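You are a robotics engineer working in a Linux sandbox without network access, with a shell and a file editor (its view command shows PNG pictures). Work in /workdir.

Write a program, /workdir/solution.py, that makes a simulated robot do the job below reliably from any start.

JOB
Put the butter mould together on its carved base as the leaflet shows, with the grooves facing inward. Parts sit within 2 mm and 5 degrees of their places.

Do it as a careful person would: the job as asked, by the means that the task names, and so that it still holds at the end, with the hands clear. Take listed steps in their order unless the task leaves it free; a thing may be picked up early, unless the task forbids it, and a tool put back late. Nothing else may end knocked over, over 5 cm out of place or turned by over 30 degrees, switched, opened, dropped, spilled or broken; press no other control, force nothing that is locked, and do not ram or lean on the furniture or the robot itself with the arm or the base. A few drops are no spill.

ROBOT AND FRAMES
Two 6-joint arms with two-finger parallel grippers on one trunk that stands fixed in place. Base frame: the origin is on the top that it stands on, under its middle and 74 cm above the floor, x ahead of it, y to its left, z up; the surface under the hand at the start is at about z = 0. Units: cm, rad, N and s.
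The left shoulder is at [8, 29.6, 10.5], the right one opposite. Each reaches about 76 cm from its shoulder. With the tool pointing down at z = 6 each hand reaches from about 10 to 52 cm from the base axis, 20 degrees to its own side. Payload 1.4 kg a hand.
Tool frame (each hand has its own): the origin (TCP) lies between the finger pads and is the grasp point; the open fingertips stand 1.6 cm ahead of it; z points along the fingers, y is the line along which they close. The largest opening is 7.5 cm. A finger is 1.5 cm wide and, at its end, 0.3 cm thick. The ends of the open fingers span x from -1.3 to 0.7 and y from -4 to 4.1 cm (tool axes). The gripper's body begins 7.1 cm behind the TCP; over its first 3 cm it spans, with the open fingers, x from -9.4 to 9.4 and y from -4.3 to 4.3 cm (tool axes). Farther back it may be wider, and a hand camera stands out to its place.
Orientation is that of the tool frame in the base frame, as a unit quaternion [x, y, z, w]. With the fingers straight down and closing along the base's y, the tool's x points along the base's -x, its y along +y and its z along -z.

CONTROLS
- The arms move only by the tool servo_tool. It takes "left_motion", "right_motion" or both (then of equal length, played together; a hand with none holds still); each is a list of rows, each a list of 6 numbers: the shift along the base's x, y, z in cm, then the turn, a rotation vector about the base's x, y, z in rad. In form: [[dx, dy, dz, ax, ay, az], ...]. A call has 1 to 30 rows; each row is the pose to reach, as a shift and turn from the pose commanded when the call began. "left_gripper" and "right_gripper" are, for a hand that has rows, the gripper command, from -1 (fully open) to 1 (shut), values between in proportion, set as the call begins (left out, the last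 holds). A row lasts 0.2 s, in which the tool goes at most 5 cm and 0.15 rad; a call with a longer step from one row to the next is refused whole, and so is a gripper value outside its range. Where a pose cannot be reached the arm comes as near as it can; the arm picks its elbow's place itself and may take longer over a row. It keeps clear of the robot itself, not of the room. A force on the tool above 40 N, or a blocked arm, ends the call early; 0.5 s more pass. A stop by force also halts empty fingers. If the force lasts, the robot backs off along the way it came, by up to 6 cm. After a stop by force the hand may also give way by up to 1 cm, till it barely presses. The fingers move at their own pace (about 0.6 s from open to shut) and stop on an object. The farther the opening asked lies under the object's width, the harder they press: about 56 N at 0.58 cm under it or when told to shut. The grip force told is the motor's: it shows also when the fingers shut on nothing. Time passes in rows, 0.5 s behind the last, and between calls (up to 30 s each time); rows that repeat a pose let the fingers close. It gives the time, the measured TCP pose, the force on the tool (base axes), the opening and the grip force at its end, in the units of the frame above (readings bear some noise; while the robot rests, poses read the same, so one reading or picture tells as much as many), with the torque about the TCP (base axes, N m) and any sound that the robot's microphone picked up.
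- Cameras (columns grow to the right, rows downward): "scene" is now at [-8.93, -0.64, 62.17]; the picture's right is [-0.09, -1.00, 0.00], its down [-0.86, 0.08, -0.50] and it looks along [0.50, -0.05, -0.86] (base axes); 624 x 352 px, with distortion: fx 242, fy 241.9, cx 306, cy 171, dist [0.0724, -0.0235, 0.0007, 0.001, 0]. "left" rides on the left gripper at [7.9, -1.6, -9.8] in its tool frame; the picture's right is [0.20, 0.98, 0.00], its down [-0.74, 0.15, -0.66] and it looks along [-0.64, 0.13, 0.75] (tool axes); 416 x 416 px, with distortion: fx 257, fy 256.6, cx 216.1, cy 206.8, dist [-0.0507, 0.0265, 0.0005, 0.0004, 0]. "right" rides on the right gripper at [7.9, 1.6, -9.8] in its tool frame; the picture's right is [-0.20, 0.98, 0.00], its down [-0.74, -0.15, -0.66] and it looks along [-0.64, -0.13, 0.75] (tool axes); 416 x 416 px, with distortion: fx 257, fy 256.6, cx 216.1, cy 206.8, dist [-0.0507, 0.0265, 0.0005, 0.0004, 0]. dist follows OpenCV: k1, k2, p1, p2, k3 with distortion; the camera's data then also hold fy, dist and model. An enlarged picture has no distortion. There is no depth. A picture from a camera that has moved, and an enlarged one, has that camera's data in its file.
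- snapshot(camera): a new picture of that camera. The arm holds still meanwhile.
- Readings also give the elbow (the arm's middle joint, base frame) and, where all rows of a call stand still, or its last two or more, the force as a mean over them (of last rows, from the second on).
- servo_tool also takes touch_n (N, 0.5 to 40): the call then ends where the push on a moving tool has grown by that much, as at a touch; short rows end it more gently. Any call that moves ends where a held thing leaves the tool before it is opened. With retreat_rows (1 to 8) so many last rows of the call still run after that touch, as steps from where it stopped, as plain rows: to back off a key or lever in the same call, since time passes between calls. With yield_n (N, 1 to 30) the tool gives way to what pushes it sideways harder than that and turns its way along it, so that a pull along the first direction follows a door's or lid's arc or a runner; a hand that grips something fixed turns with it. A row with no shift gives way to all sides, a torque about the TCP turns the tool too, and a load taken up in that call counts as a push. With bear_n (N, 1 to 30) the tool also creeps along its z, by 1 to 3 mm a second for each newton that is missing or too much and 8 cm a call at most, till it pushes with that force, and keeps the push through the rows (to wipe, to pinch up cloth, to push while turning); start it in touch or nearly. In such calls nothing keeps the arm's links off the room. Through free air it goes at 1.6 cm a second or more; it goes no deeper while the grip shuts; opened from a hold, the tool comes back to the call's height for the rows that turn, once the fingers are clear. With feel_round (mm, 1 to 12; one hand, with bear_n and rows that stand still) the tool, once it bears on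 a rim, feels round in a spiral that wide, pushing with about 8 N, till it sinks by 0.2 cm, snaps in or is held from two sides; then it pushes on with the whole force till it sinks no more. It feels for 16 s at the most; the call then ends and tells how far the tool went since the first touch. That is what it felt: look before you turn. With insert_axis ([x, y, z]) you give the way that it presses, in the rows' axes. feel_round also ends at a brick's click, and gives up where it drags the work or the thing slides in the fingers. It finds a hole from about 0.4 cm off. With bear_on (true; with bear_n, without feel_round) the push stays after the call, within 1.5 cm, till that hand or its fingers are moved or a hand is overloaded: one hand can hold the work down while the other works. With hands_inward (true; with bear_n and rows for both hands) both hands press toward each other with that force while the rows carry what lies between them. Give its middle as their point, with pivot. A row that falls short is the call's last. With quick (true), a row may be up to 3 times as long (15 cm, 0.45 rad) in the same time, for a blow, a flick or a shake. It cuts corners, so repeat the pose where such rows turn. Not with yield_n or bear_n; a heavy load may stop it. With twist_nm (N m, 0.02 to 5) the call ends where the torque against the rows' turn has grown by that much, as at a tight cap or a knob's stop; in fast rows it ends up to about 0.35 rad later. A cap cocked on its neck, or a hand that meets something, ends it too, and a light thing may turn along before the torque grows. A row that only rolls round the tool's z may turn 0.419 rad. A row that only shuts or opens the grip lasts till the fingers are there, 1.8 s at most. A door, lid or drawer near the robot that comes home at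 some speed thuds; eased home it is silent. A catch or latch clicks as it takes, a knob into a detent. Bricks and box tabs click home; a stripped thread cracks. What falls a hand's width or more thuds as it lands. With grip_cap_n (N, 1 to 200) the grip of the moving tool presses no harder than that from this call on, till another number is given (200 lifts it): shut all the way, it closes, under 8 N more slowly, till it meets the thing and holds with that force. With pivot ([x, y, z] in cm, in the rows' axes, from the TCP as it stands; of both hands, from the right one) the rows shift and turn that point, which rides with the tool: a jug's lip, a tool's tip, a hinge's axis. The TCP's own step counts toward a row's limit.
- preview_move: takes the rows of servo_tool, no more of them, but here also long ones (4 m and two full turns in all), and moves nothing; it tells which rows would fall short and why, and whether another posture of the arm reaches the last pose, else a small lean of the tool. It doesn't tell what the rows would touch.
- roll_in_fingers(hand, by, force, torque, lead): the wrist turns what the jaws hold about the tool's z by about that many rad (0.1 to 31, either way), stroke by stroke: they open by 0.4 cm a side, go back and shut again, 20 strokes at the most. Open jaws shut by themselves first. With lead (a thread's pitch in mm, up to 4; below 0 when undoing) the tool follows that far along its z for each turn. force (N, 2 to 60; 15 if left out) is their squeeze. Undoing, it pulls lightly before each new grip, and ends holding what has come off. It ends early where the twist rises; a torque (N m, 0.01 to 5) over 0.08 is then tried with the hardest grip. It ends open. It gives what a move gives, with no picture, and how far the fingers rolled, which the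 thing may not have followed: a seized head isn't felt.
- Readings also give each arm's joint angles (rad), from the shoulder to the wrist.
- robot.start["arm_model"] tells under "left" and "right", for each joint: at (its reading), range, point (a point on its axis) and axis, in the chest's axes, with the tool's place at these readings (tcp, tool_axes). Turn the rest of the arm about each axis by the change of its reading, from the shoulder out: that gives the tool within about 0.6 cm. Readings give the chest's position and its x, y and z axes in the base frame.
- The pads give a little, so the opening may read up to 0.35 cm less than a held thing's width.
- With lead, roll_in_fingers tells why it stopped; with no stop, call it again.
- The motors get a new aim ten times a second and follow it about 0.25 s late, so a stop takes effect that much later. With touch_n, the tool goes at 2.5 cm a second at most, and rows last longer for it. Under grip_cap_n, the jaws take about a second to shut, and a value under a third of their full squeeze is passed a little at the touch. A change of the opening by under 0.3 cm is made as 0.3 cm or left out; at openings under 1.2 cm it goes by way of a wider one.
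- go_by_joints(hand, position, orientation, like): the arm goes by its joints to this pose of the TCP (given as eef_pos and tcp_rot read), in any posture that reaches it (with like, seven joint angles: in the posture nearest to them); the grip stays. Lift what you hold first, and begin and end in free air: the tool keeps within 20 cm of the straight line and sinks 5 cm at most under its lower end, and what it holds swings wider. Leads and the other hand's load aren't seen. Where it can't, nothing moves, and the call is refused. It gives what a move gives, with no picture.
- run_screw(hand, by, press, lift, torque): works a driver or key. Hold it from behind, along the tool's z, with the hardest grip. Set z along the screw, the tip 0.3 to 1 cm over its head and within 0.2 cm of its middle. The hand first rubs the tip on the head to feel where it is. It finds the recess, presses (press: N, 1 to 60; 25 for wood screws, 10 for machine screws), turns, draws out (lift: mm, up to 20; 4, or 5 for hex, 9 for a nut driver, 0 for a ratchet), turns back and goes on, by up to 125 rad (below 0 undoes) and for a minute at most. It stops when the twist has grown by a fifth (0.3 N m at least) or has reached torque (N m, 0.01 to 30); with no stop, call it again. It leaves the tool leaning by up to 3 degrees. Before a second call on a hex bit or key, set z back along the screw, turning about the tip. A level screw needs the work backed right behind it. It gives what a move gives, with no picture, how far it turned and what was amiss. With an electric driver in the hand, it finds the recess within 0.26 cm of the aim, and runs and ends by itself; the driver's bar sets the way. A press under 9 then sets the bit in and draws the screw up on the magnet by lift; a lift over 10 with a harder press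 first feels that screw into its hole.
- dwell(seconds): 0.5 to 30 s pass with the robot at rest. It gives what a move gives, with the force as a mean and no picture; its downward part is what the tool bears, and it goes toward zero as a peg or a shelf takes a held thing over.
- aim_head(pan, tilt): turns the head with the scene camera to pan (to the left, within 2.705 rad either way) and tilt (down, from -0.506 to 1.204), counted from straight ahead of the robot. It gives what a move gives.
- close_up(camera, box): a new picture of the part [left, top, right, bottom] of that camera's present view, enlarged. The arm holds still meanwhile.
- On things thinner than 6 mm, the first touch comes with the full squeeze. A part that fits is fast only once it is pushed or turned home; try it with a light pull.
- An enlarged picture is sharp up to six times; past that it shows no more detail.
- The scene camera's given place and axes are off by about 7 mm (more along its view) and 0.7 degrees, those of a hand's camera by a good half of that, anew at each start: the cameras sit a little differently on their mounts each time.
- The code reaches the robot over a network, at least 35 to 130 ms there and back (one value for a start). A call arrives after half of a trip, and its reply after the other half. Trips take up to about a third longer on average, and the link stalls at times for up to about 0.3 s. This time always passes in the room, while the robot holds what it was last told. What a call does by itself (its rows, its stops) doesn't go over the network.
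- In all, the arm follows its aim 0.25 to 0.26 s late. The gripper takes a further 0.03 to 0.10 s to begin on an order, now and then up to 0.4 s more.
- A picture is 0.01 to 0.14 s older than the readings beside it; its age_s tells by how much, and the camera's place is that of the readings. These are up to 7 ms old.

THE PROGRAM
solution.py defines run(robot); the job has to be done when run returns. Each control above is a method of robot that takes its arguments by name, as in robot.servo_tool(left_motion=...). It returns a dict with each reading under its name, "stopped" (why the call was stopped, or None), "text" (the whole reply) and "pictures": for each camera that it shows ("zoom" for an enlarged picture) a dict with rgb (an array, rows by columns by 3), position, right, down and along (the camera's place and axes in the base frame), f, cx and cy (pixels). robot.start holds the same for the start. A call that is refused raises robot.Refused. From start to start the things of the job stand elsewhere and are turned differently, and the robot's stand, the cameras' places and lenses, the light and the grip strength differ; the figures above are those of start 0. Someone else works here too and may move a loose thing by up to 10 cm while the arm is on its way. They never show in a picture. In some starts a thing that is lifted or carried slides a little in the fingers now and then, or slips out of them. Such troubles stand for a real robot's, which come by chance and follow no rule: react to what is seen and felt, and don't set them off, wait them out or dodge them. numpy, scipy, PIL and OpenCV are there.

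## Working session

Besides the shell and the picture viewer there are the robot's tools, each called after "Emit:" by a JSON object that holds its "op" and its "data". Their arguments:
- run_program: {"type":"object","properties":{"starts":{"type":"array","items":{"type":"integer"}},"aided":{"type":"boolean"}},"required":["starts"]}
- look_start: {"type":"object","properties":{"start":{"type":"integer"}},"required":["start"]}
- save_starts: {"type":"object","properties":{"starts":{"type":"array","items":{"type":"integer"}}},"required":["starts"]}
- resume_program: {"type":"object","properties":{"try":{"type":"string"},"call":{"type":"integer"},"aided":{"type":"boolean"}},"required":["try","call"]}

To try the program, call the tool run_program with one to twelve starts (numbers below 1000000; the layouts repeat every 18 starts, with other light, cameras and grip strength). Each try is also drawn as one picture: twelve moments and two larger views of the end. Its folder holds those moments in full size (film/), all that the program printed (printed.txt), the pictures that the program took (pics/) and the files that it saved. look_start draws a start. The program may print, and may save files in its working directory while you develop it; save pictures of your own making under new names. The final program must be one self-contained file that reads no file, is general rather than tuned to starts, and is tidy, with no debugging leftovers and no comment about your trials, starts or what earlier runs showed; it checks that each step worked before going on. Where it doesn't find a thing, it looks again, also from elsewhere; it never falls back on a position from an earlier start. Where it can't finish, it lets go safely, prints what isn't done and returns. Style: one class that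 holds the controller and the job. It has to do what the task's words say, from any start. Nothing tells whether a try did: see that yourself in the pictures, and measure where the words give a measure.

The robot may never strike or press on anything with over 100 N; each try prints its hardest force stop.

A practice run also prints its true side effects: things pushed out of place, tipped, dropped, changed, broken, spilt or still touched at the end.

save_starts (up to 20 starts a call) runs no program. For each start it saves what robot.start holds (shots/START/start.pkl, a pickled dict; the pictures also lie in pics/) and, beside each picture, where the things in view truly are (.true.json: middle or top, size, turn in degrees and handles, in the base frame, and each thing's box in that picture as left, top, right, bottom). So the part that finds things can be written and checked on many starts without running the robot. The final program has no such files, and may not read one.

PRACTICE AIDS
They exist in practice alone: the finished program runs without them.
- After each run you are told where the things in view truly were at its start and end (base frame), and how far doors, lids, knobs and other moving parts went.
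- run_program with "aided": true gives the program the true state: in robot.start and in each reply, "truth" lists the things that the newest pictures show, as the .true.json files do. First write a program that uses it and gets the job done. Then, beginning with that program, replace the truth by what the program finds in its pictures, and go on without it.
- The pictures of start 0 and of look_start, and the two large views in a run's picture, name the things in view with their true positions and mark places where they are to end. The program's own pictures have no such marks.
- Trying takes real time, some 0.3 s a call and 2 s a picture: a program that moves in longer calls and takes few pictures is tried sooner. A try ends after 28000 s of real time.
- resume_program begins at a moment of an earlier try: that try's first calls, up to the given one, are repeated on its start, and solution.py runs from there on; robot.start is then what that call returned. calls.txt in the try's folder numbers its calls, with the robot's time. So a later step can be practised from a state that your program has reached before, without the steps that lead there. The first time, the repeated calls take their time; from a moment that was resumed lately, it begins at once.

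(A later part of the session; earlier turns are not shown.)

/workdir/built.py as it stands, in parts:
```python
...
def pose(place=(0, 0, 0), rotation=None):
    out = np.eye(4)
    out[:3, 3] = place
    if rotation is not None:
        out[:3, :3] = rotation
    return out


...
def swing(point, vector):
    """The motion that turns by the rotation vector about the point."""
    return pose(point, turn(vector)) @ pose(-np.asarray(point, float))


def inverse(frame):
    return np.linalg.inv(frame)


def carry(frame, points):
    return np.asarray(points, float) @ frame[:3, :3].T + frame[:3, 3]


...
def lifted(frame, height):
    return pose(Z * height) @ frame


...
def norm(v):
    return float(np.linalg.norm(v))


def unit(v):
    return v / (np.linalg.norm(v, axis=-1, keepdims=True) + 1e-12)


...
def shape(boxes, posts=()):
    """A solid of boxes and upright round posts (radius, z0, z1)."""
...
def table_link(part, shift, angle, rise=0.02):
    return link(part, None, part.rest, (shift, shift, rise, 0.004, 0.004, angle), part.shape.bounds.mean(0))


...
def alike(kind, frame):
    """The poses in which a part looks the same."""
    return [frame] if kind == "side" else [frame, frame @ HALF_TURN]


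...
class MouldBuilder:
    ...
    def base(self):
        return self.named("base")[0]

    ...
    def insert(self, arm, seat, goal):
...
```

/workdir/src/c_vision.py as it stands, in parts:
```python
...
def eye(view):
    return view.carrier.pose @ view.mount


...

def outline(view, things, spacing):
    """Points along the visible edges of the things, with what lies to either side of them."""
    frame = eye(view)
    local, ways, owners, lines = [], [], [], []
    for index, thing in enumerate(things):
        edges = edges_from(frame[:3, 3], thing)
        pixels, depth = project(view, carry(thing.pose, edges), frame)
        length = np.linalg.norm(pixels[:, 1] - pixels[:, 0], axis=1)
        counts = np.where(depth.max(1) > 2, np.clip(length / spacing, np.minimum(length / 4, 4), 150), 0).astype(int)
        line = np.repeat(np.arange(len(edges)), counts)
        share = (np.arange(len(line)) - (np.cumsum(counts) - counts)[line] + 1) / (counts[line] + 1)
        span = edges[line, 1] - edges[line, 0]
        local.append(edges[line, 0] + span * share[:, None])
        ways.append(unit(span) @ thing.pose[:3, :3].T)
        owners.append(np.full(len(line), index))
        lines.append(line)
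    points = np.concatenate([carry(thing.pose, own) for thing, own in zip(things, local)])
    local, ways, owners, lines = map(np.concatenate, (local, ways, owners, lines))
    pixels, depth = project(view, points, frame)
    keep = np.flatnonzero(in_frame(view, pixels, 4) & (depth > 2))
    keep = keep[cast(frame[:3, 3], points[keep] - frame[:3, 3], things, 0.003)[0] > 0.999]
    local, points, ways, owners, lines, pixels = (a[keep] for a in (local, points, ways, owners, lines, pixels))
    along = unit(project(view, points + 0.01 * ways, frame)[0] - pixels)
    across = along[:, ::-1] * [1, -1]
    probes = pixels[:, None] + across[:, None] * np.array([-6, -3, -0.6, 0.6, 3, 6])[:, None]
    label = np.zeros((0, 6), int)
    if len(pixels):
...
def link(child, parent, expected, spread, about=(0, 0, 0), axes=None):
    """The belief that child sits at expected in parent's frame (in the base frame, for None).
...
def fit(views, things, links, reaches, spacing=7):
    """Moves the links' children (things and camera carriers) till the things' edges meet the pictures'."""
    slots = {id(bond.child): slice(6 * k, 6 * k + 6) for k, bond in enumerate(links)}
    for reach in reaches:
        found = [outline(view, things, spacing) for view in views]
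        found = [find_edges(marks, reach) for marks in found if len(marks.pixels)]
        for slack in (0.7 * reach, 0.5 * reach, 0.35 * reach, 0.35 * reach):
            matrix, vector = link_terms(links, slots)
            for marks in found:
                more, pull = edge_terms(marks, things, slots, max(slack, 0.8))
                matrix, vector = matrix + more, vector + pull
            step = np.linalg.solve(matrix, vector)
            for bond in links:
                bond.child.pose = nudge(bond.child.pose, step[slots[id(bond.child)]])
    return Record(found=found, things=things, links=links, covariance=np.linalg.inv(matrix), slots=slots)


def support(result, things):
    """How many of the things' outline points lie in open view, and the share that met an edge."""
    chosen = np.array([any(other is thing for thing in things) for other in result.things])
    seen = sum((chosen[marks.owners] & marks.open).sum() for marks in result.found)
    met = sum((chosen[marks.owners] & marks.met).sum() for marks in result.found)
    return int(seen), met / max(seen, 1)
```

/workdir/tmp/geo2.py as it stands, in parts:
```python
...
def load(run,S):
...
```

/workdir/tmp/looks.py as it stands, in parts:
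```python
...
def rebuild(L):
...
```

```bash
cd /workdir && cat src/o_plan.py src/p_look.py src/q_job.py
```

```text
    # ------------------------------------------------------------ planning

    def named(self, kind):
        return [part for part in self.parts if part.kind == kind]

    def base(self):
        return self.named("base")[0]

    def effort(self, arm, stations, margin):
        """What it costs to pass through these sets of tool poses: more when slanted or near the joints' limits."""
        free = leeway(self.angles_for(arm, np.array(stations))).min(0)
        return np.where(free > margin, 60 * np.maximum(0.25 - free, 0) ** 2, np.inf) + 2 * (1 + stations[0][..., 2, 2])

    def access(self, arm, tools, openings, lift, without, margin):
        """What it costs to stand in each tool pose, to back off from it and to rise from it by lift."""
        stations = [tools, backed_off(tools, HOVER), lifted(tools, lift)]
        costs = self.effort(arm, stations, margin)
        for opening, station in itertools.product(np.unique(openings), stations):
            chosen = np.flatnonzero(np.isfinite(costs) & (openings == opening))
            if len(chosen):
                free = self.room_for(arm, self.angles_for(arm, station[chosen]), opening, without=without, others=False)
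                costs[chosen] += np.where(free > 0, 0.5 * np.maximum(1 - free, 0), np.inf)
        return costs

    def ways_to_take(self, arm, part, margin):
        """For each grip, the best tool pose and opening. Closing askew on a thin part turns it into line."""
        grips = GRIPS[part.kind]
        ways = Record(grips=grips, costs=np.full(len(grips.costs), np.inf), tools=grips.tools.copy(), openings=grips.widths + 0)
        others = [other for other in self.parts if other is not part] + self.room + self.fixtures()
        for twist in TWISTS:
            frames = np.array([swing(place, Z * twist * DEG) for place in carry(part.pose, grips.pads)]) @ part.pose
            tools = frames @ grips.tools
            openings = np.minimum(grips.widths + SPARE + abs(twist) / 12, FULL_OPENING)
            costs = self.access(arm, tools, openings, 2.0, None if twist else part, margin) + grips.costs
            if twist:
                free = (grips.widths < 2) & (clearance(frames, balls(part.shape, 0), others) > 0.5)
                costs += np.where(free, 3 + abs(twist) / 15, np.inf)
            better = costs < ways.costs
            ways.costs[better], ways.tools[better], ways.openings[better] = costs[better], tools[better], openings[better]
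        return ways

    def seat_costs(self, arm, part, seats, grips, margin):
        """The cost of setting the part into each of the seats with each of the grips."""
        slant = 1 + grips.tools[:, 2, 2]
        own = np.where(slant < 0.55, 8 * slant + 2 * grips.costs, np.inf)
        return np.array([own + self.access(arm, lifted(self.base().pose @ seat, DROPS[part.kind]) @ grips.tools,
                                           grips.widths + 0.8, DEPTHS[part.kind] + 0.5, part, margin) for seat in seats])

    def resting_places(self, part):
        """Poses on bare table, where the part can be put down to be taken in another way."""
        cells = np.argwhere(cv2.erode(self.bare, disc(norm(part.shape.bounds[1, :2]) + 1)))[:, ::-1]
        places = cell_place(self.chance.permutation(cells))
        reach = np.min([np.linalg.norm(places - arm.root[:2, 3], axis=1) for arm in self.arms], 0)
        rests = [Z * 0] + ([] if part.rest[2, 2] > 0.9 else ON_END.get(part.kind, []))
        frames = np.array([on_table(part.kind, turn(Z * self.chance.uniform(0, 7)) @ turn(rests[k % len(rests)]), place)
                           for k, place in enumerate(places[(reach > 16) & (reach < 55) & (places[:, 0] > 8)][:600])])
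        others = self.room + self.fixtures() + [other for other in self.parts if other is not part]
        return frames[clearance(frames.reshape(-1, 4, 4), balls(part.shape, 0), others) > 4][:300].reshape(-1, 4, 4)

    def rest_costs(self, arm, places, grips, margin):
        """The cost of each grip at each resting place, with only the table in the way."""
        costs = np.full((len(places), len(grips.tools)), np.inf)
        spheres = np.r_[LIMB_BALLS[6], finger_balls(4)]
        stances = np.unique(places[:, 2].round(2), axis=0, return_inverse=True)[1].ravel()
        for stance in set(stances):
            rows = np.flatnonzero(stances == stance)
            free = np.flatnonzero(clearance(places[rows[0]] @ grips.tools, spheres, [], 0) > 0.1)
            tools = places[rows, None] @ grips.tools[free]
            costs[np.ix_(rows, free)] = self.effort(arm, [tools, lifted(tools, 4)], margin) + grips.costs[free]
        return costs + 0.02 * np.linalg.norm(places[:, :3, 3] - self.base().pose[:3, 3], axis=1)[:, None]

    def onward_costs(self, part, seats, places):
        """For each resting place, the cost of bringing the part on to a seat, by way of more such places if need be."""
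        grips = GRIPS[part.kind]
        resting = np.hstack([self.rest_costs(arm, places, grips, 0.12) for arm in self.arms])
        holding = np.hstack([self.seat_costs(arm, part, seats, grips, 0.08).min(0) for arm in self.arms])
        for _ in range(3):
            onward = (resting + holding).min(1)
            holding = np.minimum(holding, (resting + onward[:, None]).min(0, initial=np.inf) + REGRIP)
        return onward

    def plan(self, part, seats, arms, margin):
        """The best way to bring the part to one of the seats or, failing that, to a resting place."""
        seats, turned = zip(*[(seat, same) for seat in seats for same in alike(part.kind, seat)])
        choices = []
        for arm in arms:
            if arm.load is part:
                grip = Record(tools=inverse(part.in_hand)[None], widths=np.array([part.gripped]), costs=np.zeros(1))
                choices.append((arm, Record(grips=grip, costs=[0], tools=[self.tool(arm)], openings=[part.gripped])))
            else:
                choices.append((arm, self.ways_to_take(arm, part, margin)))

        def best(arm, ways, costs, goals, labels):
            row, grip = np.unravel_index((costs + ways.costs).argmin(), costs.shape)
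            return Record(cost=costs[row, grip] + ways.costs[grip], arm=arm, tool=ways.tools[grip], row=row,
                          opening=ways.openings[grip], grip=ways.grips.tools[grip], width=ways.grips.widths[grip],
                          goal=goals[row], seat=labels[row])

        options = [best(arm, ways, self.seat_costs(arm, part, turned, ways.grips, margin), turned, seats)
                   for arm, ways in choices]
        places = self.resting_places(part) if min(option.cost for option in options) > REGRIP else []
        if len(places):
            onward = self.onward_costs(part, turned, places)[:, None] + REGRIP
            for arm, ways in choices:
                costs = self.rest_costs(arm, places, ways.grips, margin) + onward
                for _ in range(30):
                    option = best(arm, ways, costs, places, [None] * len(places))
                    if self.access(arm, (option.goal @ option.grip)[None], np.array([option.width + 1]), 4, part, margin)[0] < np.inf:
                        options.append(option)
                        break
                    costs[option.row] = np.inf
        return min(options, key=lambda option: option.cost)

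    # ------------------------------------------------------------ the hand cameras

    def hand_view(self, arm):
        picture = self.robot.snapshot(camera=arm.name)["pictures"][arm.name]
        arm.tint = table_tint(picture["rgb"], arm.tint)
        hand = Record(pose=self.tool(arm))
        return veil(make_view(picture, hand, arm.mount, arm.tint), [Record(pose=hand.pose, shape=hand_shape(self.width(arm)))])

    def mould_view(self):
        spots = project(self.head.wide, carry(self.base().pose, corners(np.array([(-9.8, -6.4, 0), (9.8, 6.4, 11)]))))[0]
        return self.zoom(self.zoom_box(np.r_[spots.min(0), spots.max(0)], 5))

    def sensitivity(self, arm):
        """How the tool moves with the arm's root and with each joint's bias."""
        frames = self.frames(arm)
        place = frames[6, :3, 3]
        joints = [np.r_[np.cross(frame[:3, axis], place - frame[:3, 3]), frame[:3, axis]] for frame, axis in zip(frames, AXES)]
        return np.c_[lever(place - arm.root[:3, 3]), np.transpose(joints)]

    def correct(self, arm, tool, covariance):
        """Shares the gap between the arm's model and the tool as seen among the root and the joints."""
        slope = self.sensitivity(arm)
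        expected = slope @ arm.doubt @ slope.T
        gain = arm.doubt @ slope.T @ np.linalg.inv(expected)
        for _ in range(3):
            step = gain @ gap(tool, self.tool(arm))
            arm.root, arm.bias = nudge(arm.root, step[:6]), arm.bias + step[6:]
        arm.doubt = arm.doubt - gain @ (expected - covariance) @ gain.T

    def part_link(self, part, hand=None):
        if part.in_hand is not None:
            spin = 0.05 if part.kind == "plunger" else 0.008
            return link(part, hand, part.in_hand, (0.3, 0.05, 0.3, 0.008, 0.05, spin), carry(inverse(part.in_hand), PAD))
        if part.seat is not None:
            return link(part, self.base(), part.rest, (0.08, 0.08, 0.05, 0.015, 0.015, 0.015))
        return table_link(part, 0.15 if part.kind == "base" else 0.3, 0.01 if part.kind == "base" else 0.03)

    def look(self, arm, subject, scene=False):
        """Measures the hand and its load against the subject. Tells whether the pictures bore the model out."""
        moved = min(norm(self.angles(arm) - arm.looked_from), 1.0)
        arm.doubt = arm.doubt + np.diag(np.repeat([0.03 + 0.1 * moved, 0.0005, 0.002 + 0.005 * moved], [3, 3, 6]) ** 2)
        arm.looked_from = self.angles(arm)
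        views = [self.hand_view(arm)] + ([self.mould_view()] if scene else [])
        hand, slope = views[0].carrier, self.sensitivity(arm)
        spread = slope @ arm.doubt @ slope.T
        bodies = self.parts + [hand, self.head]
        before = [body.pose for body in bodies]
        blur = np.sqrt(np.trace(spread[:3, :3]) / 15 ** 2 + np.trace(spread[3:, 3:]))
        for rough in (False, True)[int(blur > 0.035):]:
            links = [link(hand, None, hand.pose, spread)] + [self.part_link(part, hand) for part in self.parts]
            if rough:
                held = [arm.load] if arm.load else []
                turn_to_match(views[0], [part for part in self.parts if part is not arm.load], held, 2 * blur + 0.05)
                for part in held:
                    part.pose = hand.pose @ part.in_hand
            result = fit(views, self.parts, links + [self.head_link()] * scene, (14, 9, 5, 3, 2) if rough else (7, 4, 2.5, 2))
            seen, share = support(result, subject)
            self.note(arm, result, subject, rough)
            if seen > 15 and share > 0.5:
                self.correct(arm, hand.pose, result.covariance[:6, :6])
                self.accept(hand)
                return True
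            for body, frame in zip(bodies, before):
                body.pose = frame
        return False

    def note(self, *_):
        pass

    def accept(self, hand=None):
        """Takes the fitted poses as what is expected from now on."""
        for part in self.parts:
            if part.in_hand is not None:
                part.in_hand = inverse(hand.pose) @ part.pose
            elif part.seat is not None:
                part.rest = inverse(self.base().pose) @ part.pose
            else:
                part.rest = on_table(part.kind, levelled(part.pose, part.rest), middle_of(part))

    # ------------------------------------------------------------ handling

    def glide(self, arm, goal, pace=1.0, **options):
        """Moves the tool to the goal in a straight line."""
        start = self.tool(arm)
        step = gap(goal, start)
        count = int(max(norm(step[:3]), norm(step[3:]) * 20) / pace) + 2
        angles = self.angles_for(arm, np.array([blend(start, goal, (k + 1) / count) for k in range(count)]))
        if leeway(angles).min() < 0:
            raise RuntimeError(f"out of the {arm.name} arm's reach")
        return self.command(arm, chain(arm.home, angles)[:, 6], **options)

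    def settle(self, arm, goal, size=1.0):
        """Works the joints to and fro round the goal, less and less, so that their friction lets them come to it."""
        angles = self.angles_for(arm, goal)
        rows = [angles + size * SHAKE * (1 - k / 8) * (-1) ** k for k in range(8) for _ in range(2)] + [angles]
        self.command(arm, chain(arm.home, np.clip(rows, LOW, HIGH))[:, 6])

    def take(self, part, seats, arms):
        choice = self.plan(part, seats, arms, 0.07)
        arm = choice.arm
        for other in self.arms:
            if other is not arm:
                self.park(other)
        self.rise(arm)
        self.travel(arm, self.raised(arm, choice.tool))
        if not self.look(arm, [part]):
            raise RuntimeError(f"the {part.kind} is not where it was")
        choice = self.plan(part, seats, [arm], 0.04)
        in_part = inverse(part.pose) @ choice.tool
        self.set_opening(arm, choice.opening)
        self.travel(arm, self.angles_for(arm, backed_off(choice.tool, HOVER)), 1.0, 0.0, 2.0)
        if not self.look(arm, [part]):
            raise RuntimeError(f"the {part.kind} is not where it was")
        self.glide(arm, backed_off(part.pose @ in_part, HOVER - 1))
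        self.glide(arm, part.pose @ in_part)
        self.settle(arm, part.pose @ in_part)
        self.trace('at grip', arm, part.pose @ in_part)
        self.set_opening(arm, 0)
        if abs(self.width(arm) - choice.width + 0.1) > 0.35:
            raise RuntimeError(f"the fingers missed the {part.kind}")
        arm.load, part.gripped, part.in_hand = part, self.width(arm), inverse(choice.grip)
        self.glide(arm, lifted(self.tool(arm), 2))
        self.look(arm, [part])
        return arm

    def trace(self, *_):
        pass

    def release(self, arm, spare):
        part, arm.load = arm.load, None
        part.in_hand = None
        self.set_opening(arm, part.gripped + spare)
        self.glide(arm, backed_off(self.tool(arm), HOVER))

    def put_down(self, arm, place):
        part = arm.load
        self.travel(arm, self.raised(arm, place @ inverse(part.in_hand)))
        self.look(arm, [part])
        self.travel(arm, self.angles_for(arm, lifted(place, 2.5) @ inverse(part.in_hand)), 1.0, 0.0, 2.0)
        self.glide(arm, lifted(place, -0.4) @ inverse(part.in_hand), 0.5)
        part.pose = part.rest = on_table(part.kind, place[:3, :3], middle_of(part))
        self.release(arm, SPARE)
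        self.look(arm, [part])

    def insert(self, arm, seat, goal):
        part, base = arm.load, self.base()
        depth = DEPTHS[part.kind]

        def tool_at(height):
            return lifted(base.pose @ goal, height) @ inverse(part.in_hand)

        self.travel(arm, self.raised(arm, tool_at(depth + 1)))
        self.look(arm, [base])
        self.travel(arm, self.angles_for(arm, tool_at(depth + 1)), 0.8, 0.0, 2.0)
        self.look(arm, [base, part], True)
        for attempt in range(5):
            self.settle(arm, tool_at(depth + 0.3))
            self.trace('hover', arm, tool_at(depth + 0.3))
            self.look(arm, [base, part], True)
            self.trace('hover seen', arm, tool_at(depth + 0.3))
            angles = self.angles_for(arm, np.array([tool_at(h) for h in np.linspace(depth + 0.3, depth - 0.7, 20)]))
            angles += SHAKE * 0.8 * np.array([(-1) ** (k // 2) for k in range(20)])[:, None]
            self.command(arm, chain(arm.home, np.r_[angles, [self.angles_for(arm, tool_at(depth - 0.7))]])[:, 6])
            self.trace('entered', arm, tool_at(depth - 0.7))
            if gap(self.tool(arm), tool_at(depth))[2] < -0.35:
                break
            self.look(arm, [base, part], True)
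            self.trace('blocked seen', arm, tool_at(depth))
        else:
            raise RuntimeError(f"the {part.kind} does not go in")
        self.glide(arm, tool_at(DROPS[part.kind] - 0.15), 0.4)
        self.trace('down', arm, tool_at(0))
        self.look(arm, [base, part], True)
        self.trace('down seen', arm, tool_at(0))
        part.seat, part.rest, part.pose = seat, goal, base.pose @ goal
        self.release(arm, 0.9)
        self.look(arm, [base, part], True)

    def free_seats(self, kind):
        return [seat for seat in SEATS[kind] if not any(part.seat is seat for part in self.parts)]

    def add_part(self, kind):
        loose = [part for part in self.named(kind) if part.seat is None]
        seats = self.free_seats(kind)
        if len(loose) == 2:
            costs = np.array([[self.plan(part, [seat], self.arms, 0.07).cost for seat in seats] for part in loose])
            costs = np.minimum(costs, 100)
            index, seat = np.unravel_index((costs + 0.9 * costs[::-1, ::-1]).argmin(), (2, 2))
            loose, seats = [loose[index]], [seats[seat]]
        arm = self.take(loose[0], seats, self.arms)
        choice = self.plan(arm.load, seats, [arm], 0.02)
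        self.rise(arm)
        if choice.seat is None:
            self.put_down(arm, choice.goal)
        else:
            self.insert(arm, choice.seat, choice.goal)

    def recover(self):
        """Empties the hands."""
        for arm in self.arms:
            if arm.load is not None:
                part = arm.load
                self.glide(arm, lifted(self.tool(arm), 2))
                self.rise(arm)
                grip = Record(tools=inverse(part.in_hand)[None], costs=np.zeros(1))
                places = self.resting_places(part)
                self.put_down(arm, places[self.rest_costs(arm, places, grip, 0.07).argmin()])
            elif arm.opening < 1:
                self.set_opening(arm, self.width(arm) + 1.5)

    def build(self):
        for arm in self.arms:
            self.drive(arm, FOLDED + np.eye(6)[0] * self.angles(arm)[0])
        for _ in range(6):
            try:
                self.recover()
                self.survey()
                for kind in SEATS:
                    while self.free_seats(kind):
                        self.add_part(kind)
                break
            except RuntimeError as trouble:
                self.report(trouble)
        for arm in self.arms:
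            self.park(arm)

    def report(self, trouble):
        print(trouble)
```

```bash
cd /workdir && python3 - <<'E'
import json,glob,collections
c=collections.Counter()
for f in glob.glob('shots/*/pics/*scene*.true.json')+glob.glob('shots/*/*scene*.true.json'):
    t=json.load(open(f))
    t=t if isinstance(t,list) else t.get('things',t)
    for x in (t if isinstance(t,list) else [dict(name=k) for k in t]): c[x.get('name')]+=1
print(c)
E
ls shots/0 shots/0/pics; ls runs; ls runs/012; cat mont.py; cat dev.py | head -70
```

```text
Counter({'grooved mould side': 36, 'mould end board': 36, 'brass tie': 36, 'carved mould base': 18, 'butter plunger': 18, 'butter mould leaflet': 18, 'coarse salt crock': 14, 'glazed butter bowl': 4})
shots/0:
pics
start.pkl

shots/0/pics:
000_left.json
000_left.png
000_left.true.json
000_right.json
000_right.png
000_right.true.json
000_scene.json
000_scene.png
000_scene.true.json
001_start0
003_start0
004_start13
005_start13
006_start13
007_start13
008_start3
008_start7
008_start9
009_start0
009_start1
009_start11
009_start12
009_start16
009_start2
009_start4
009_start6
010_start10
011_start10
011_start12
011_start2
011_start9
012_start12
012_start2
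012_start4
012_start9
import sys
from PIL import Image
def mont(files, cols, out, scale=1.0):
    ims=[Image.open(f).convert('RGB') if isinstance(f,str) else Image.fromarray(f) for f in files]
    ims=[i.resize((int(i.width*scale),int(i.height*scale)),Image.LANCZOS) for i in ims]
    w=max(i.width for i in ims);h=max(i.height for i in ims)
    rows=(len(ims)+cols-1)//cols
    M=Image.new('RGB',(w*cols,h*rows))
    for k,i in enumerate(ims): M.paste(i,((k%cols)*w,(k//cols)*h))
    M.save(out)
if __name__=='__main__':
    mont(sys.argv[4:],int(sys.argv[2]),sys.argv[1],float(sys.argv[3]))
import sys,pickle,json,time,glob,os
sys.path.insert(0,'/workdir')
from mont import mont
def load_src(names=None):
    import build,importlib
    open('/workdir/built.py','w').write(build.source())
    import built
    return vars(built)
def draw(G,view,things,scale=2,marks=None):
    import cv2,numpy as np
    im=cv2.resize(view.rgb,None,fx=scale,fy=scale,interpolation=cv2.INTER_CUBIC)
    if marks is None:
        if not things: return im
        m=G['outline'](view,things,4)
        for p in m.pixels: cv2.circle(im,tuple(np.round(((p+.5)*scale-.5)*8).astype(int)),4,(0,255,255),-1,cv2.LINE_AA,3)
    else:
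        for p,o,me in zip(marks.pixels,marks.open,marks.met):
            c=(90,90,255) if not o else (0,255,0) if me else (255,0,0)
            cv2.circle(im,tuple(np.round(((p+.5)*scale-.5)*8).astype(int)),8,c,-1,cv2.LINE_AA,3)
    return im
class Replay:
    def __init__(s,log): s.log=log; s.i=1; s.start=log[0][2]; s.Refused=KeyError
    def __getattr__(s,n):
        def f(**kw):
            e=s.log[s.i]; assert e[0]==n,(s.i,e[0],n); s.i+=1; return e[2]
        return f
def truth_of(layout,G):
    import numpy as np
    return [G['new_part'](o['name'].split()[-1],G['flat_pose'](*o['centre'][:2],0,np.radians(o['yaw']))) for o in layout if o['name'].split()[-1] in G['SHAPES']]
def compare(G,parts,truth):
    import numpy as np
    out=[]
    for p in parts:
        t=min((t for t in truth if t.kind==p.kind),key=lambda t:np.linalg.norm(t.pose[:3,3]-p.pose[:3,3]))
        g=min((G['gap'](p.pose,t.pose@G['flat_pose'](0,0,0,a)) for a in((0,) if p.kind=='side' else(0,np.pi))),key=lambda g:np.linalg.norm(g[3:]))
        out.append(np.r_[g[:3],np.degrees(g[3:])])
    return np.array(out)ls: cannot access 'runs/012': No such file or directory
```

```bash
cd /workdir && python3 mont.py tmp/m.png 3 0.85 $(for i in 1 3 6 7 8 11 14 16 17; do ls shots/$i/pics/*scene.png; done)
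```

```text
(no output)
```

View /workdir/tmp/m.png

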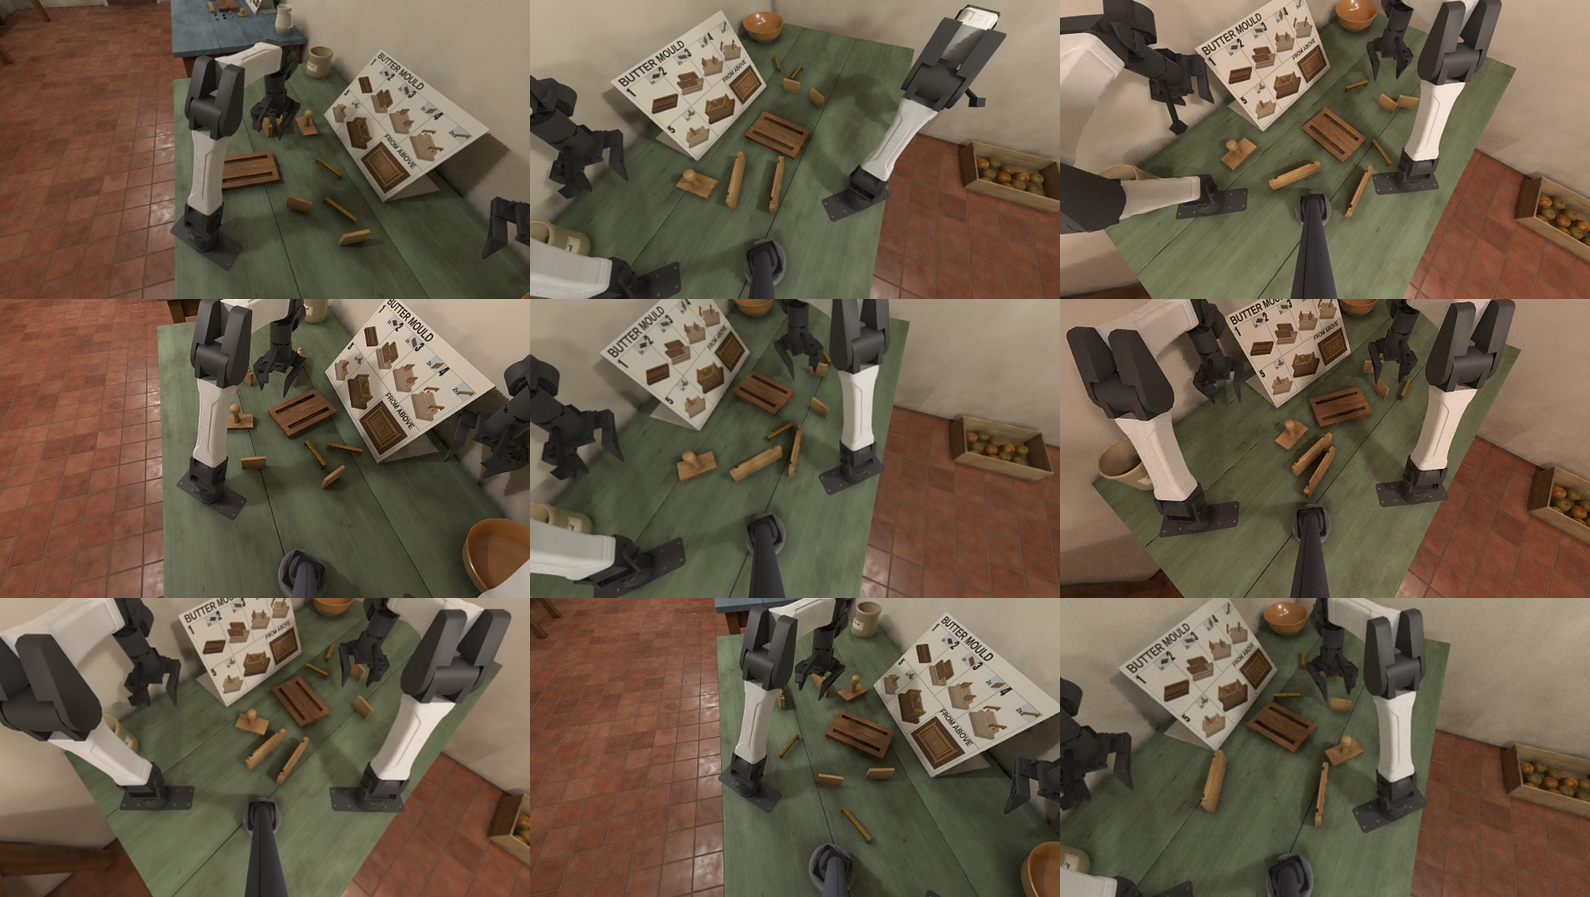

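```bash
cd /workdir && python3 - <<'E'
import json
for i in range(18):
    t=json.load(open(f'shots/{i}/pics/000_scene.true.json'))
    t=t if isinstance(t,list) else t.get('things',t)
    if i==0: print(t[0])
    b=[x for x in t if 'base' in x['name']][0]
    c=[x for x in t if 'crock' in x['name'] or 'bowl' in x['name']][0]
    import numpy as np
    d=min(np.hypot(*(np.array(c['centre'][:2])-x['centre'][:2])) for x in t if x is not c and 'leaflet' not in x['name'])
    print(i,'base',b['centre'][:2],b['yaw'],c['name'][-5:],c['centre'],c['size'],'nearest',round(d))
E
cat tmp/t_det.py tmp/t_plan.py tmp/collect.py tmp/looks.py
```

```text
{'name': 'carved mould base', 'centre': [33.6, -8.9, 1.1], 'size': [19.6, 12.8, 2.2], 'yaw': -9.0, 'tilt': 0, 'foot_top_z': [0.0, 2.2], 'box': [300, 125, 346, 185]}
0 base [33.6, -8.9] -9.0 crock [14.1, 52.3, 6.0] [11.0, 11.0, 12.0] nearest 41
1 base [30.2, 32.6] -49.0  bowl [23.5, -43.3, 3.6] [20.0, 20.0, 7.2] nearest 40
2 base [34.4, -16.7] 44.0 crock [14.1, 45.3, 6.0] [11.0, 11.0, 12.0] nearest 31
3 base [36.5, -16.7] -141.0 crock [21.2, 45.3, 6.0] [11.0, 11.0, 12.0] nearest 33
4 base [30.3, -27.0] 49.0 crock [21.2, 45.3, 6.0] [11.0, 11.0, 12.0] nearest 43
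5 base [42.4, -12.8] -20.0 crock [21.2, 45.3, 6.0] [11.0, 11.0, 12.0] nearest 29
6 base [25.4, -9.6] -140.0 crock [10.6, 48.8, 6.0] [11.0, 11.0, 12.0] nearest 28
7 base [44.6, 20.7] -28.0  bowl [23.5, -36.3, 3.6] [20.0, 20.0, 7.2] nearest 39
8 base [46.7, -16.8] 33.0 crock [21.2, 45.3, 6.0] [11.0, 11.0, 12.0] nearest 34
9 base [36.8, -3.8] 146.0 crock [14.1, 52.3, 6.0] [11.0, 11.0, 12.0] nearest 42
10 base [31.8, -18.2] -116.0 crock [14.1, 52.3, 6.0] [11.0, 11.0, 12.0] nearest 37
11 base [39.1, -14.5] -78.0 crock [21.2, 45.3, 6.0] [11.0, 11.0, 12.0] nearest 42
12 base [43.6, 18.6] 121.0  bowl [23.5, -43.3, 3.6] [20.0, 20.0, 7.2] nearest 41
13 base [36.3, -24.2] -176.0 crock [21.2, 45.3, 6.0] [11.0, 11.0, 12.0] nearest 35
14 base [41.4, -13.8] -150.0 crock [21.2, 45.3, 6.0] [11.0, 11.0, 12.0] nearest 43
15 base [37.8, -15.7] 150.0 crock [21.2, 45.3, 6.0] [11.0, 11.0, 12.0] nearest 41
16 base [41.6, 10.4] -88.0  bowl [23.5, -43.3, 3.6] [20.0, 20.0, 7.2] nearest 43
17 base [43.1, -11.7] 33.0 crock [21.2, 45.3, 6.0] [11.0, 11.0, 12.0] nearest 36
import sys; sys.path.insert(0,'/workdir')
from dev import *
G=load_src(); globals().update(G)
np.set_printoptions(precision=2,suppress=True,linewidth=170)
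LAY=pickle.load(open('tmp/layouts.pkl','rb'))
for d in sorted(glob.glob('runs/00[89]_start*')):
    s=int(d.split('start')[1])
    if sys.argv[1:] and str(s) not in sys.argv[1:]: continue
    log=pickle.load(open(d+'/log.pkl','rb')); r=Replay(log); b=MouldBuilder(r)
    r.i=[e[0] for e in log].index('aim_head'); b.readings=log[r.i-1][2]
    b.map_room()
    views=[b.scene_view(e[2]['pictures']['zoom']) for e in log[r.i:]]
    t=time.time(); b.identify(views); t=time.time()-t
    for p in b.parts: p.rest=p.pose
    res=fit(views,b.parts,[b.head_link()]+[table_link(p,1,.1) for p in b.parts],(3,2,2),4)
    C=compare(G,b.parts,truth_of(LAY[s],G))
    print(s,'t',round(t,1),'missing',b.missing(),'mean',C.mean(0)[[0,1,5]],'spread',np.abs(C-C.mean(0)).max(0)[[0,1,5]],'head',gap(b.head.pose@b.head.wide.mount,b.head.wide.mount))
    print('   ',' '.join(f"{p.kind}:{p.info[0]},{p.info[1]:.2f},{p.info[2]:.2f},{p.info[3]:.2f}"+(' BAD'+str(c) if abs(c[3:]).max()>5 else '') for p,c in zip(b.parts,C)))
    if sys.argv[1:]: mont([draw(G,m.view,b.parts,1,m) for m in res.found],3,'tmp/a.png')
import sys; sys.path.insert(0,'/workdir')
from dev import *
G=load_src(); globals().update(G)
np.set_printoptions(precision=2,suppress=True,linewidth=170)
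LAY=pickle.load(open('tmp/layouts.pkl','rb'))
print({k:len(g.tools) for k,g in GRIPS.items()})
def setup(s):
    d=glob.glob(f'runs/00[89]_start{s}')
    d=d[0] if d else 'runs/009_start0' 
    log=pickle.load(open(d+'/log.pkl','rb')); r=Replay(log); b=MouldBuilder(r)
    r.i=[e[0] for e in log].index('aim_head'); b.readings=log[r.i-1][2]
    b.map_room()
    b.parts=truth_of(LAY[s],G)
    if not glob.glob(f'runs/00[89]_start{s}'):
        o=[o for o in LAY[s] if 'leaflet' in o['name']][0]
        b.room=[t for t in b.room if t.pose[2,2]>.99]
        f=flat_pose(*o['centre'][:2],0,np.radians(o['yaw']))@pose((0,-9.3,0))
        b.room.append(block(f @ pose(rotation=turn(X * -27 * DEG)), (-22, 22, -1, 25, -12, 31)))
        b.bare=b.table.copy()
    return b
for s in map(int,sys.argv[1:] or range(18)):
    b=setup(s); t=time.time(); out=[]
    for kind in SEATS:
        free=list(SEATS[kind])
        for part in b.named(kind):
            for n in range(4):
                o=b.plan(part,free,b.arms,.07); tw=np.degrees(gap(o.tool,part.pose@o.grip)[5])
                z=o.grip[:3,2]; 
                out.append(f"{kind[:2]}:{o.arm.name[0]}{o.cost:.1f}/{np.degrees(np.arccos(-z[2])):.0f}"+(f'~{tw:.0f}' if abs(tw)>1 else '')+('' if o.seat is not None else f'>({o.goal[0,3]:.0f},{o.goal[1,3]:.0f})'))
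                if o.cost==np.inf: break
                part.pose=part.rest=o.goal if o.seat is None else b.base().pose@o.goal
                if o.seat is not None:
                    free=[f for f in free if f is not o.seat]; break
    print(s,round(time.time()-t,1),' '.join(out))
"""Replays runs with the code that made them and stores every look's pictures and fitted poses."""
import sys; sys.path.insert(0,'/workdir')
from dev import *
import harness, copy
from built import *
class RP(Replay):
    replay=True
out=[]
class C(harness.Dev):
    folder='/workdir/tmp/rp'
    def note(s,arm,result,subject,rough):
        r=s.robot
        hand=result.links[0].child
        out.append(dict(run=s.run,call=r.i-1,scene=len(result.found)>1,arm=arm.name,mount=arm.mount,tint=arm.tint,htint=s.head.tint,width=s.width(arm),hand=hand.pose,head=s.head.pose,prior=result.links[0].expected,
            blocks=[(b.pose,b.shape) for b in s.robot_blocks()],
            parts=[(p.kind,p.pose,p.rest,p.seat,p.in_hand,any(p is q for q in subject)) for p in s.parts],rough=rough,ok=support(result,subject)))
os.makedirs(C.folder,exist_ok=True)
for run in sys.argv[2:]:
    log=pickle.load(open(f'runs/{run}/log.pkl','rb')); b=C(RP(log)); b.run=run
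    try: b.build()
    except Exception as e: print(run,'ended',repr(e))
    print(run,len(out))
pickle.dump(out,open(sys.argv[1],'wb'))
import sys; sys.path.insert(0,'/workdir')
from dev import *
G=load_src(); globals().update(G)
np.set_printoptions(precision=2,suppress=True,linewidth=170)
_logs={}
def rebuild(L):
    if L['run'] not in _logs: _logs.clear(); _logs[L['run']]=pickle.load(open(f"/workdir/runs/{L['run']}/log.pkl",'rb'))
    log=_logs[L['run']]; i=L['call']; hand=Record(pose=L['hand']); head=Record(pose=L['head']); views=[]
    if log[i][0]=='close_up':
        p=log[i][2]['pictures']['zoom']; views=[veil(make_view(p,head,camera_pose(p),L['htint']),[Record(pose=a,shape=b) for a,b in L['blocks']])]; i-=1
    p=log[i][2]['pictures'][L['arm']]
    views.insert(0,veil(make_view(p,hand,L['mount'],L['tint']),[Record(pose=hand.pose,shape=hand_shape(L['width']))]))
    parts=[]
    for k,po,rest,seat,ih,sub in L['parts']:
        q=new_part(k,po); q.rest,q.seat,q.in_hand,q.subject=rest,seat,ih,sub; parts.append(q)
    return views,parts,hand,head
```

```bash
cd /workdir && python3 - <<'E'
import re
p='src/c_vision.py'; s=open(p).read()
s=s.replace('''def outline(view, things, spacing):
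    """Points along the visible edges of the things, with what lies to either side of them."""
    frame = eye(view)
    local, ways, owners, lines = [], [], [], []
    for index, thing in enumerate(things):
''','''def outline(view, things, spacing, only=None):
    """Points along the visible edges of the things (or of only one), with what lies to either side of them."""
    frame = eye(view)
    local, points, ways, owners, lines = [], [], [], [], []
    for index, thing in enumerate(things):
        if only is not None and thing is not only:
            continue
''')
s=s.replace('''        ways.append(unit(span)''','''        points.append(carry(thing.pose, local[-1]))
        ways.append(unit(span)''')
s=s.replace('''    points = np.concatenate([carry(thing.pose, own) for thing, own in zip(things, local)])
    local, ways, owners, lines = map(np.concatenate, (local, ways, owners, lines))
''','''    local, points, ways, owners, lines = map(np.concatenate, (local, points, ways, owners, lines))
''')
s=s.replace('''        found = [outline(view, things, spacing) for view in views]
''','''        found = [outline(view, things, spacing, links[0].child if len(links) == 1 else None) for view in views]
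''')
s+='''

def refind(views, things, part, trials, spread, about, reaches=(9, 5, 3, 2)):
    """Fits the part alone from each trial pose, and leaves it where it meets the most edges. Gives its support."""
    outcomes = []
    for trial in trials:
        part.pose = trial
        bond = link(part, None, trial, spread, about, trial[:3, :3])
        outcomes.append((*support(fit(views, things, [bond], reaches, 5), [part]), part.pose))
    seen, share, part.pose = max(outcomes, key=lambda outcome: outcome[0] * (outcome[1] - 0.4))
    return seen, share
'''
open(p,'w').write(s)
E
cat > tmp/seat2.py <<'E'
import sys; sys.path.insert(0,'/workdir/tmp')
from looks import *
LL=pickle.load(open('/workdir/tmp/looks012.pkl','rb'))
SEATS['tie']=[pose((7.4,0,5.8)),pose((-7.4,0,5.8))]
prev=None
for L in LL:
    held=[k for k,p in enumerate(L['parts']) if p[4] is not None]
    if prev and not held and L['scene'] and L['parts'][prev[0]][3] is not None:
        views,parts,hand,head=rebuild(L); part=parts[prev[0]]; base=[p for p in parts if p.kind=='base'][0]
        goal=min((q for s in SEATS[part.kind] for q in alike(part.kind,s)),key=lambda q:norm(gap(base.pose@q,part.pose)*[1,1,1,9,9,9]))
        part.pose=base.pose@goal; mid=part.shape.bounds.mean(0)
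        links=[link(hand,None,hand.pose,(.3,.3,.3,.01,.01,.01)),link(head,None,head.pose,(.5,.5,.5,.01,.01,.01),views[1].mount[:3,3])]
        for p in parts:
            links.append(link(p,base,goal,(.2,.2,.2,.08,.08,.08),mid) if p is part else link(p,base,p.rest,(.08,.08,.05,.015,.015,.015)) if p.seat is not None else table_link(p,.2,.02))
        res=fit(views,parts,links,(5,3,2,2)); s0=support(res,[part])
        def err():
            g=gap(inverse(base.pose)@part.pose@pose(mid),goal@pose(mid)); return np.r_[g[:3]*10,np.degrees(g[3:])].round(1)
        e0=err(); t=time.time()
        home=base.pose@goal
        ax=X if part.kind=='side' else Y
        trials=[lifted(home@swing(mid,ax*a),h) for a in (0,-.35,.35) for h in (0,.35)]
        s1=refind(views,parts,part,trials,(.3,.3,.3,.1,.1,.1),mid,(6,4,2.5,2))
        print(L['run'][4:],part.kind,s0[0],round(s0[1],2),e0,'|',s1[0],round(s1[1],2),err(),round(time.time()-t,1))
    prev=held
E
cd tmp && python3 seat2.py
```

```text
start12 side 185 0.92 [-0.3 -0.1  0.1  0.3 -0.   0.1] | 248 0.94 [-0.3 -0.5  0.1 -0.3 -0.1  0.2] 0.3
start12 side 182 0.94 [ 0.2 -0.1  0.7 -0.1  0.2 -0.3] | 241 0.95 [ 0.2 -0.3  0.7 -0.7  0.2 -0.3] 0.3
start12 board 39 0.79 [ 0.  -0.  -0.  -0.8 -0.  -0. ] | 60 0.82 [ 0.  -0.   0.  -1.2 -0.1 -0.1] 0.2
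start12 board 37 0.95 [-0.5 -0.   0.8 -0.2 -0.1  0.1] | 53 0.92 [-0.5 -0.4  1.1 -0.7 -0.1  0.1] 0.2
start12 tie 62 0.97 [ 0.4 -0.7 -0.8  0.  -0.8  0. ] | 137 0.77 [ 0.8 -0.4 -0.2  0.4 -9.9  2.2] 0.2
start12 tie 88 0.9 [-0.6 -0.  -0.1  0.3  0.2  0.2] | 113 0.91 [-0.6 -0.  -0.1  0.3  0.1  0.2] 0.2
start12 plunger 45 0.76 [-0.2  0.7  2.1  1.3 -0.8  0.2] | 99 0.86 [-0.1  0.8  2.6  1.5 -1.1  0.6] 0.2
start9 side 108 0.88 [-0.5  0.   1.7 -0.2  0.3  0.2] | 158 0.89 [-1.5 -0.4  4.4 -1.8  2.1  0. ] 0.3
start9 side 195 0.9 [-0.5  0.   0.6 -0.1  0.1 -0.1] | 259 0.89 [-0.6  0.   0.6 -0.1  0.  -0.1] 0.3
start9 board 46 0.83 [-1.1  0.4  1.6 -0.5 -0.4  0.3] | 67 0.85 [-1.1  0.4  1.7 -0.4 -0.5  0.3] 0.2
start9 board 47 0.91 [-0.1  0.4  1.3 -0.  -0.1  0.3] | 60 0.93 [-0.   0.5  1.4 -0.  -0.1  0.3] 0.1
start9 tie 83 0.95 [-0.4  1.4  1.1  1.6  0.1 -0.1] | 122 0.95 [-0.4  1.5  1.4  1.6  0.6 -0.2] 0.2
start9 tie 87 0.9 [-0.1  0.2  0.9 -1.  -1.   0.8] | 146 0.92 [-1.  -0.1  0.1  0.9  0.8 -0.7] 0.2
start9 plunger 29 0.9 [-0.8  1.6  0.4 -0.5 -0.  -0.1] | 84 0.76 [-0.6  1.9  1.8  0.2 -0.5  0.3] 0.2
start2 side 175 0.86 [ 0.2 -0.1  1.3  0.6 -0.   0. ] | 249 0.86 [ 0.3 -0.5  1.2 -0.1 -0.1  0. ] 0.3
start2 side 200 0.94 [ 0.5 -0.4  0.3  0.2  0.   0. ] | 259 0.93 [ 0.5 -0.2  0.3  0.5  0.1 -0. ] 0.3
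start2 board 51 0.94 [ 0.7 -0.4  1.   0.1  0.1 -0.3] | 75 0.95 [ 0.7  0.5  1.3 -0.5  0.2 -0.3] 0.2
start2 board 45 1.0 [ 0.5  0.1  0.   1.3 -0.1 -0. ] | 66 0.98 [ 0.5 -0.1  0.3  1.6 -0.1 -0. ] 0.2
start2 tie 81 0.91 [-0.3 -0.1 -0.1  0.1  1.2 -0.3] | 103 0.88 [-0.3 -0.1 -0.1  0.1  1.2 -0.3] 0.2
start2 tie 109 0.53 [-0.2 -0.5  1.4  0.5  8.6  0.5] | 152 0.96 [-2.5 -0.6  2.1  0.2 23.   0.5] 0.2
start2 plunger 42 0.98 [-0.5  0.3  1.9  0.4  1.2 -1. ] | 64 0.91 [-0.7  0.4  2.5  0.6  1.4 -1.1] 0.2
start4 side 201 0.89 [-0.2 -0.   1.3  0.1 -0.3  0.3] | 248 0.9 [-0.3  0.1  1.3  0.4 -0.2  0.3] 0.3
start4 side 232 0.91 [ 0.2  0.1  1.3 -0.1 -0.4  0.2] | 290 0.91 [ 0.2  0.1  1.3 -0.2 -0.4  0.2] 0.3
start4 board 53 1.0 [0.7 0.1 0.2 0.1 0.2 0. ] | 70 0.99 [ 0.7 -0.3  1.1  0.1  0.2 -0.1] 0.2
start4 board 52 0.96 [ 0.6  1.   1.2 -0.4  0.2  0. ] | 68 0.97 [ 0.6  1.6  1.4 -0.8  0.1 -0. ] 0.2
start4 tie 90 0.92 [-0.6 -0.1 -0.1  0.1 -0.8 -1.4] | 124 0.94 [-1.1 -0.1 -0.   0.2 -0.8  0.1] 0.2
start4 tie 83 0.67 [ 0.6 -1.3  1.1  0.1  6.7  0.8] | 86 0.91 [-1.4 -2.   1.2 -0.6 21.4 -1.3] 0.2
start4 plunger 33 0.91 [-0.4 -0.2  0.3  0.4  1.1 -0.7] | 56 0.95 [-0.4  0.2  2.3  1.7  1.3 -0.9] 0.2
```

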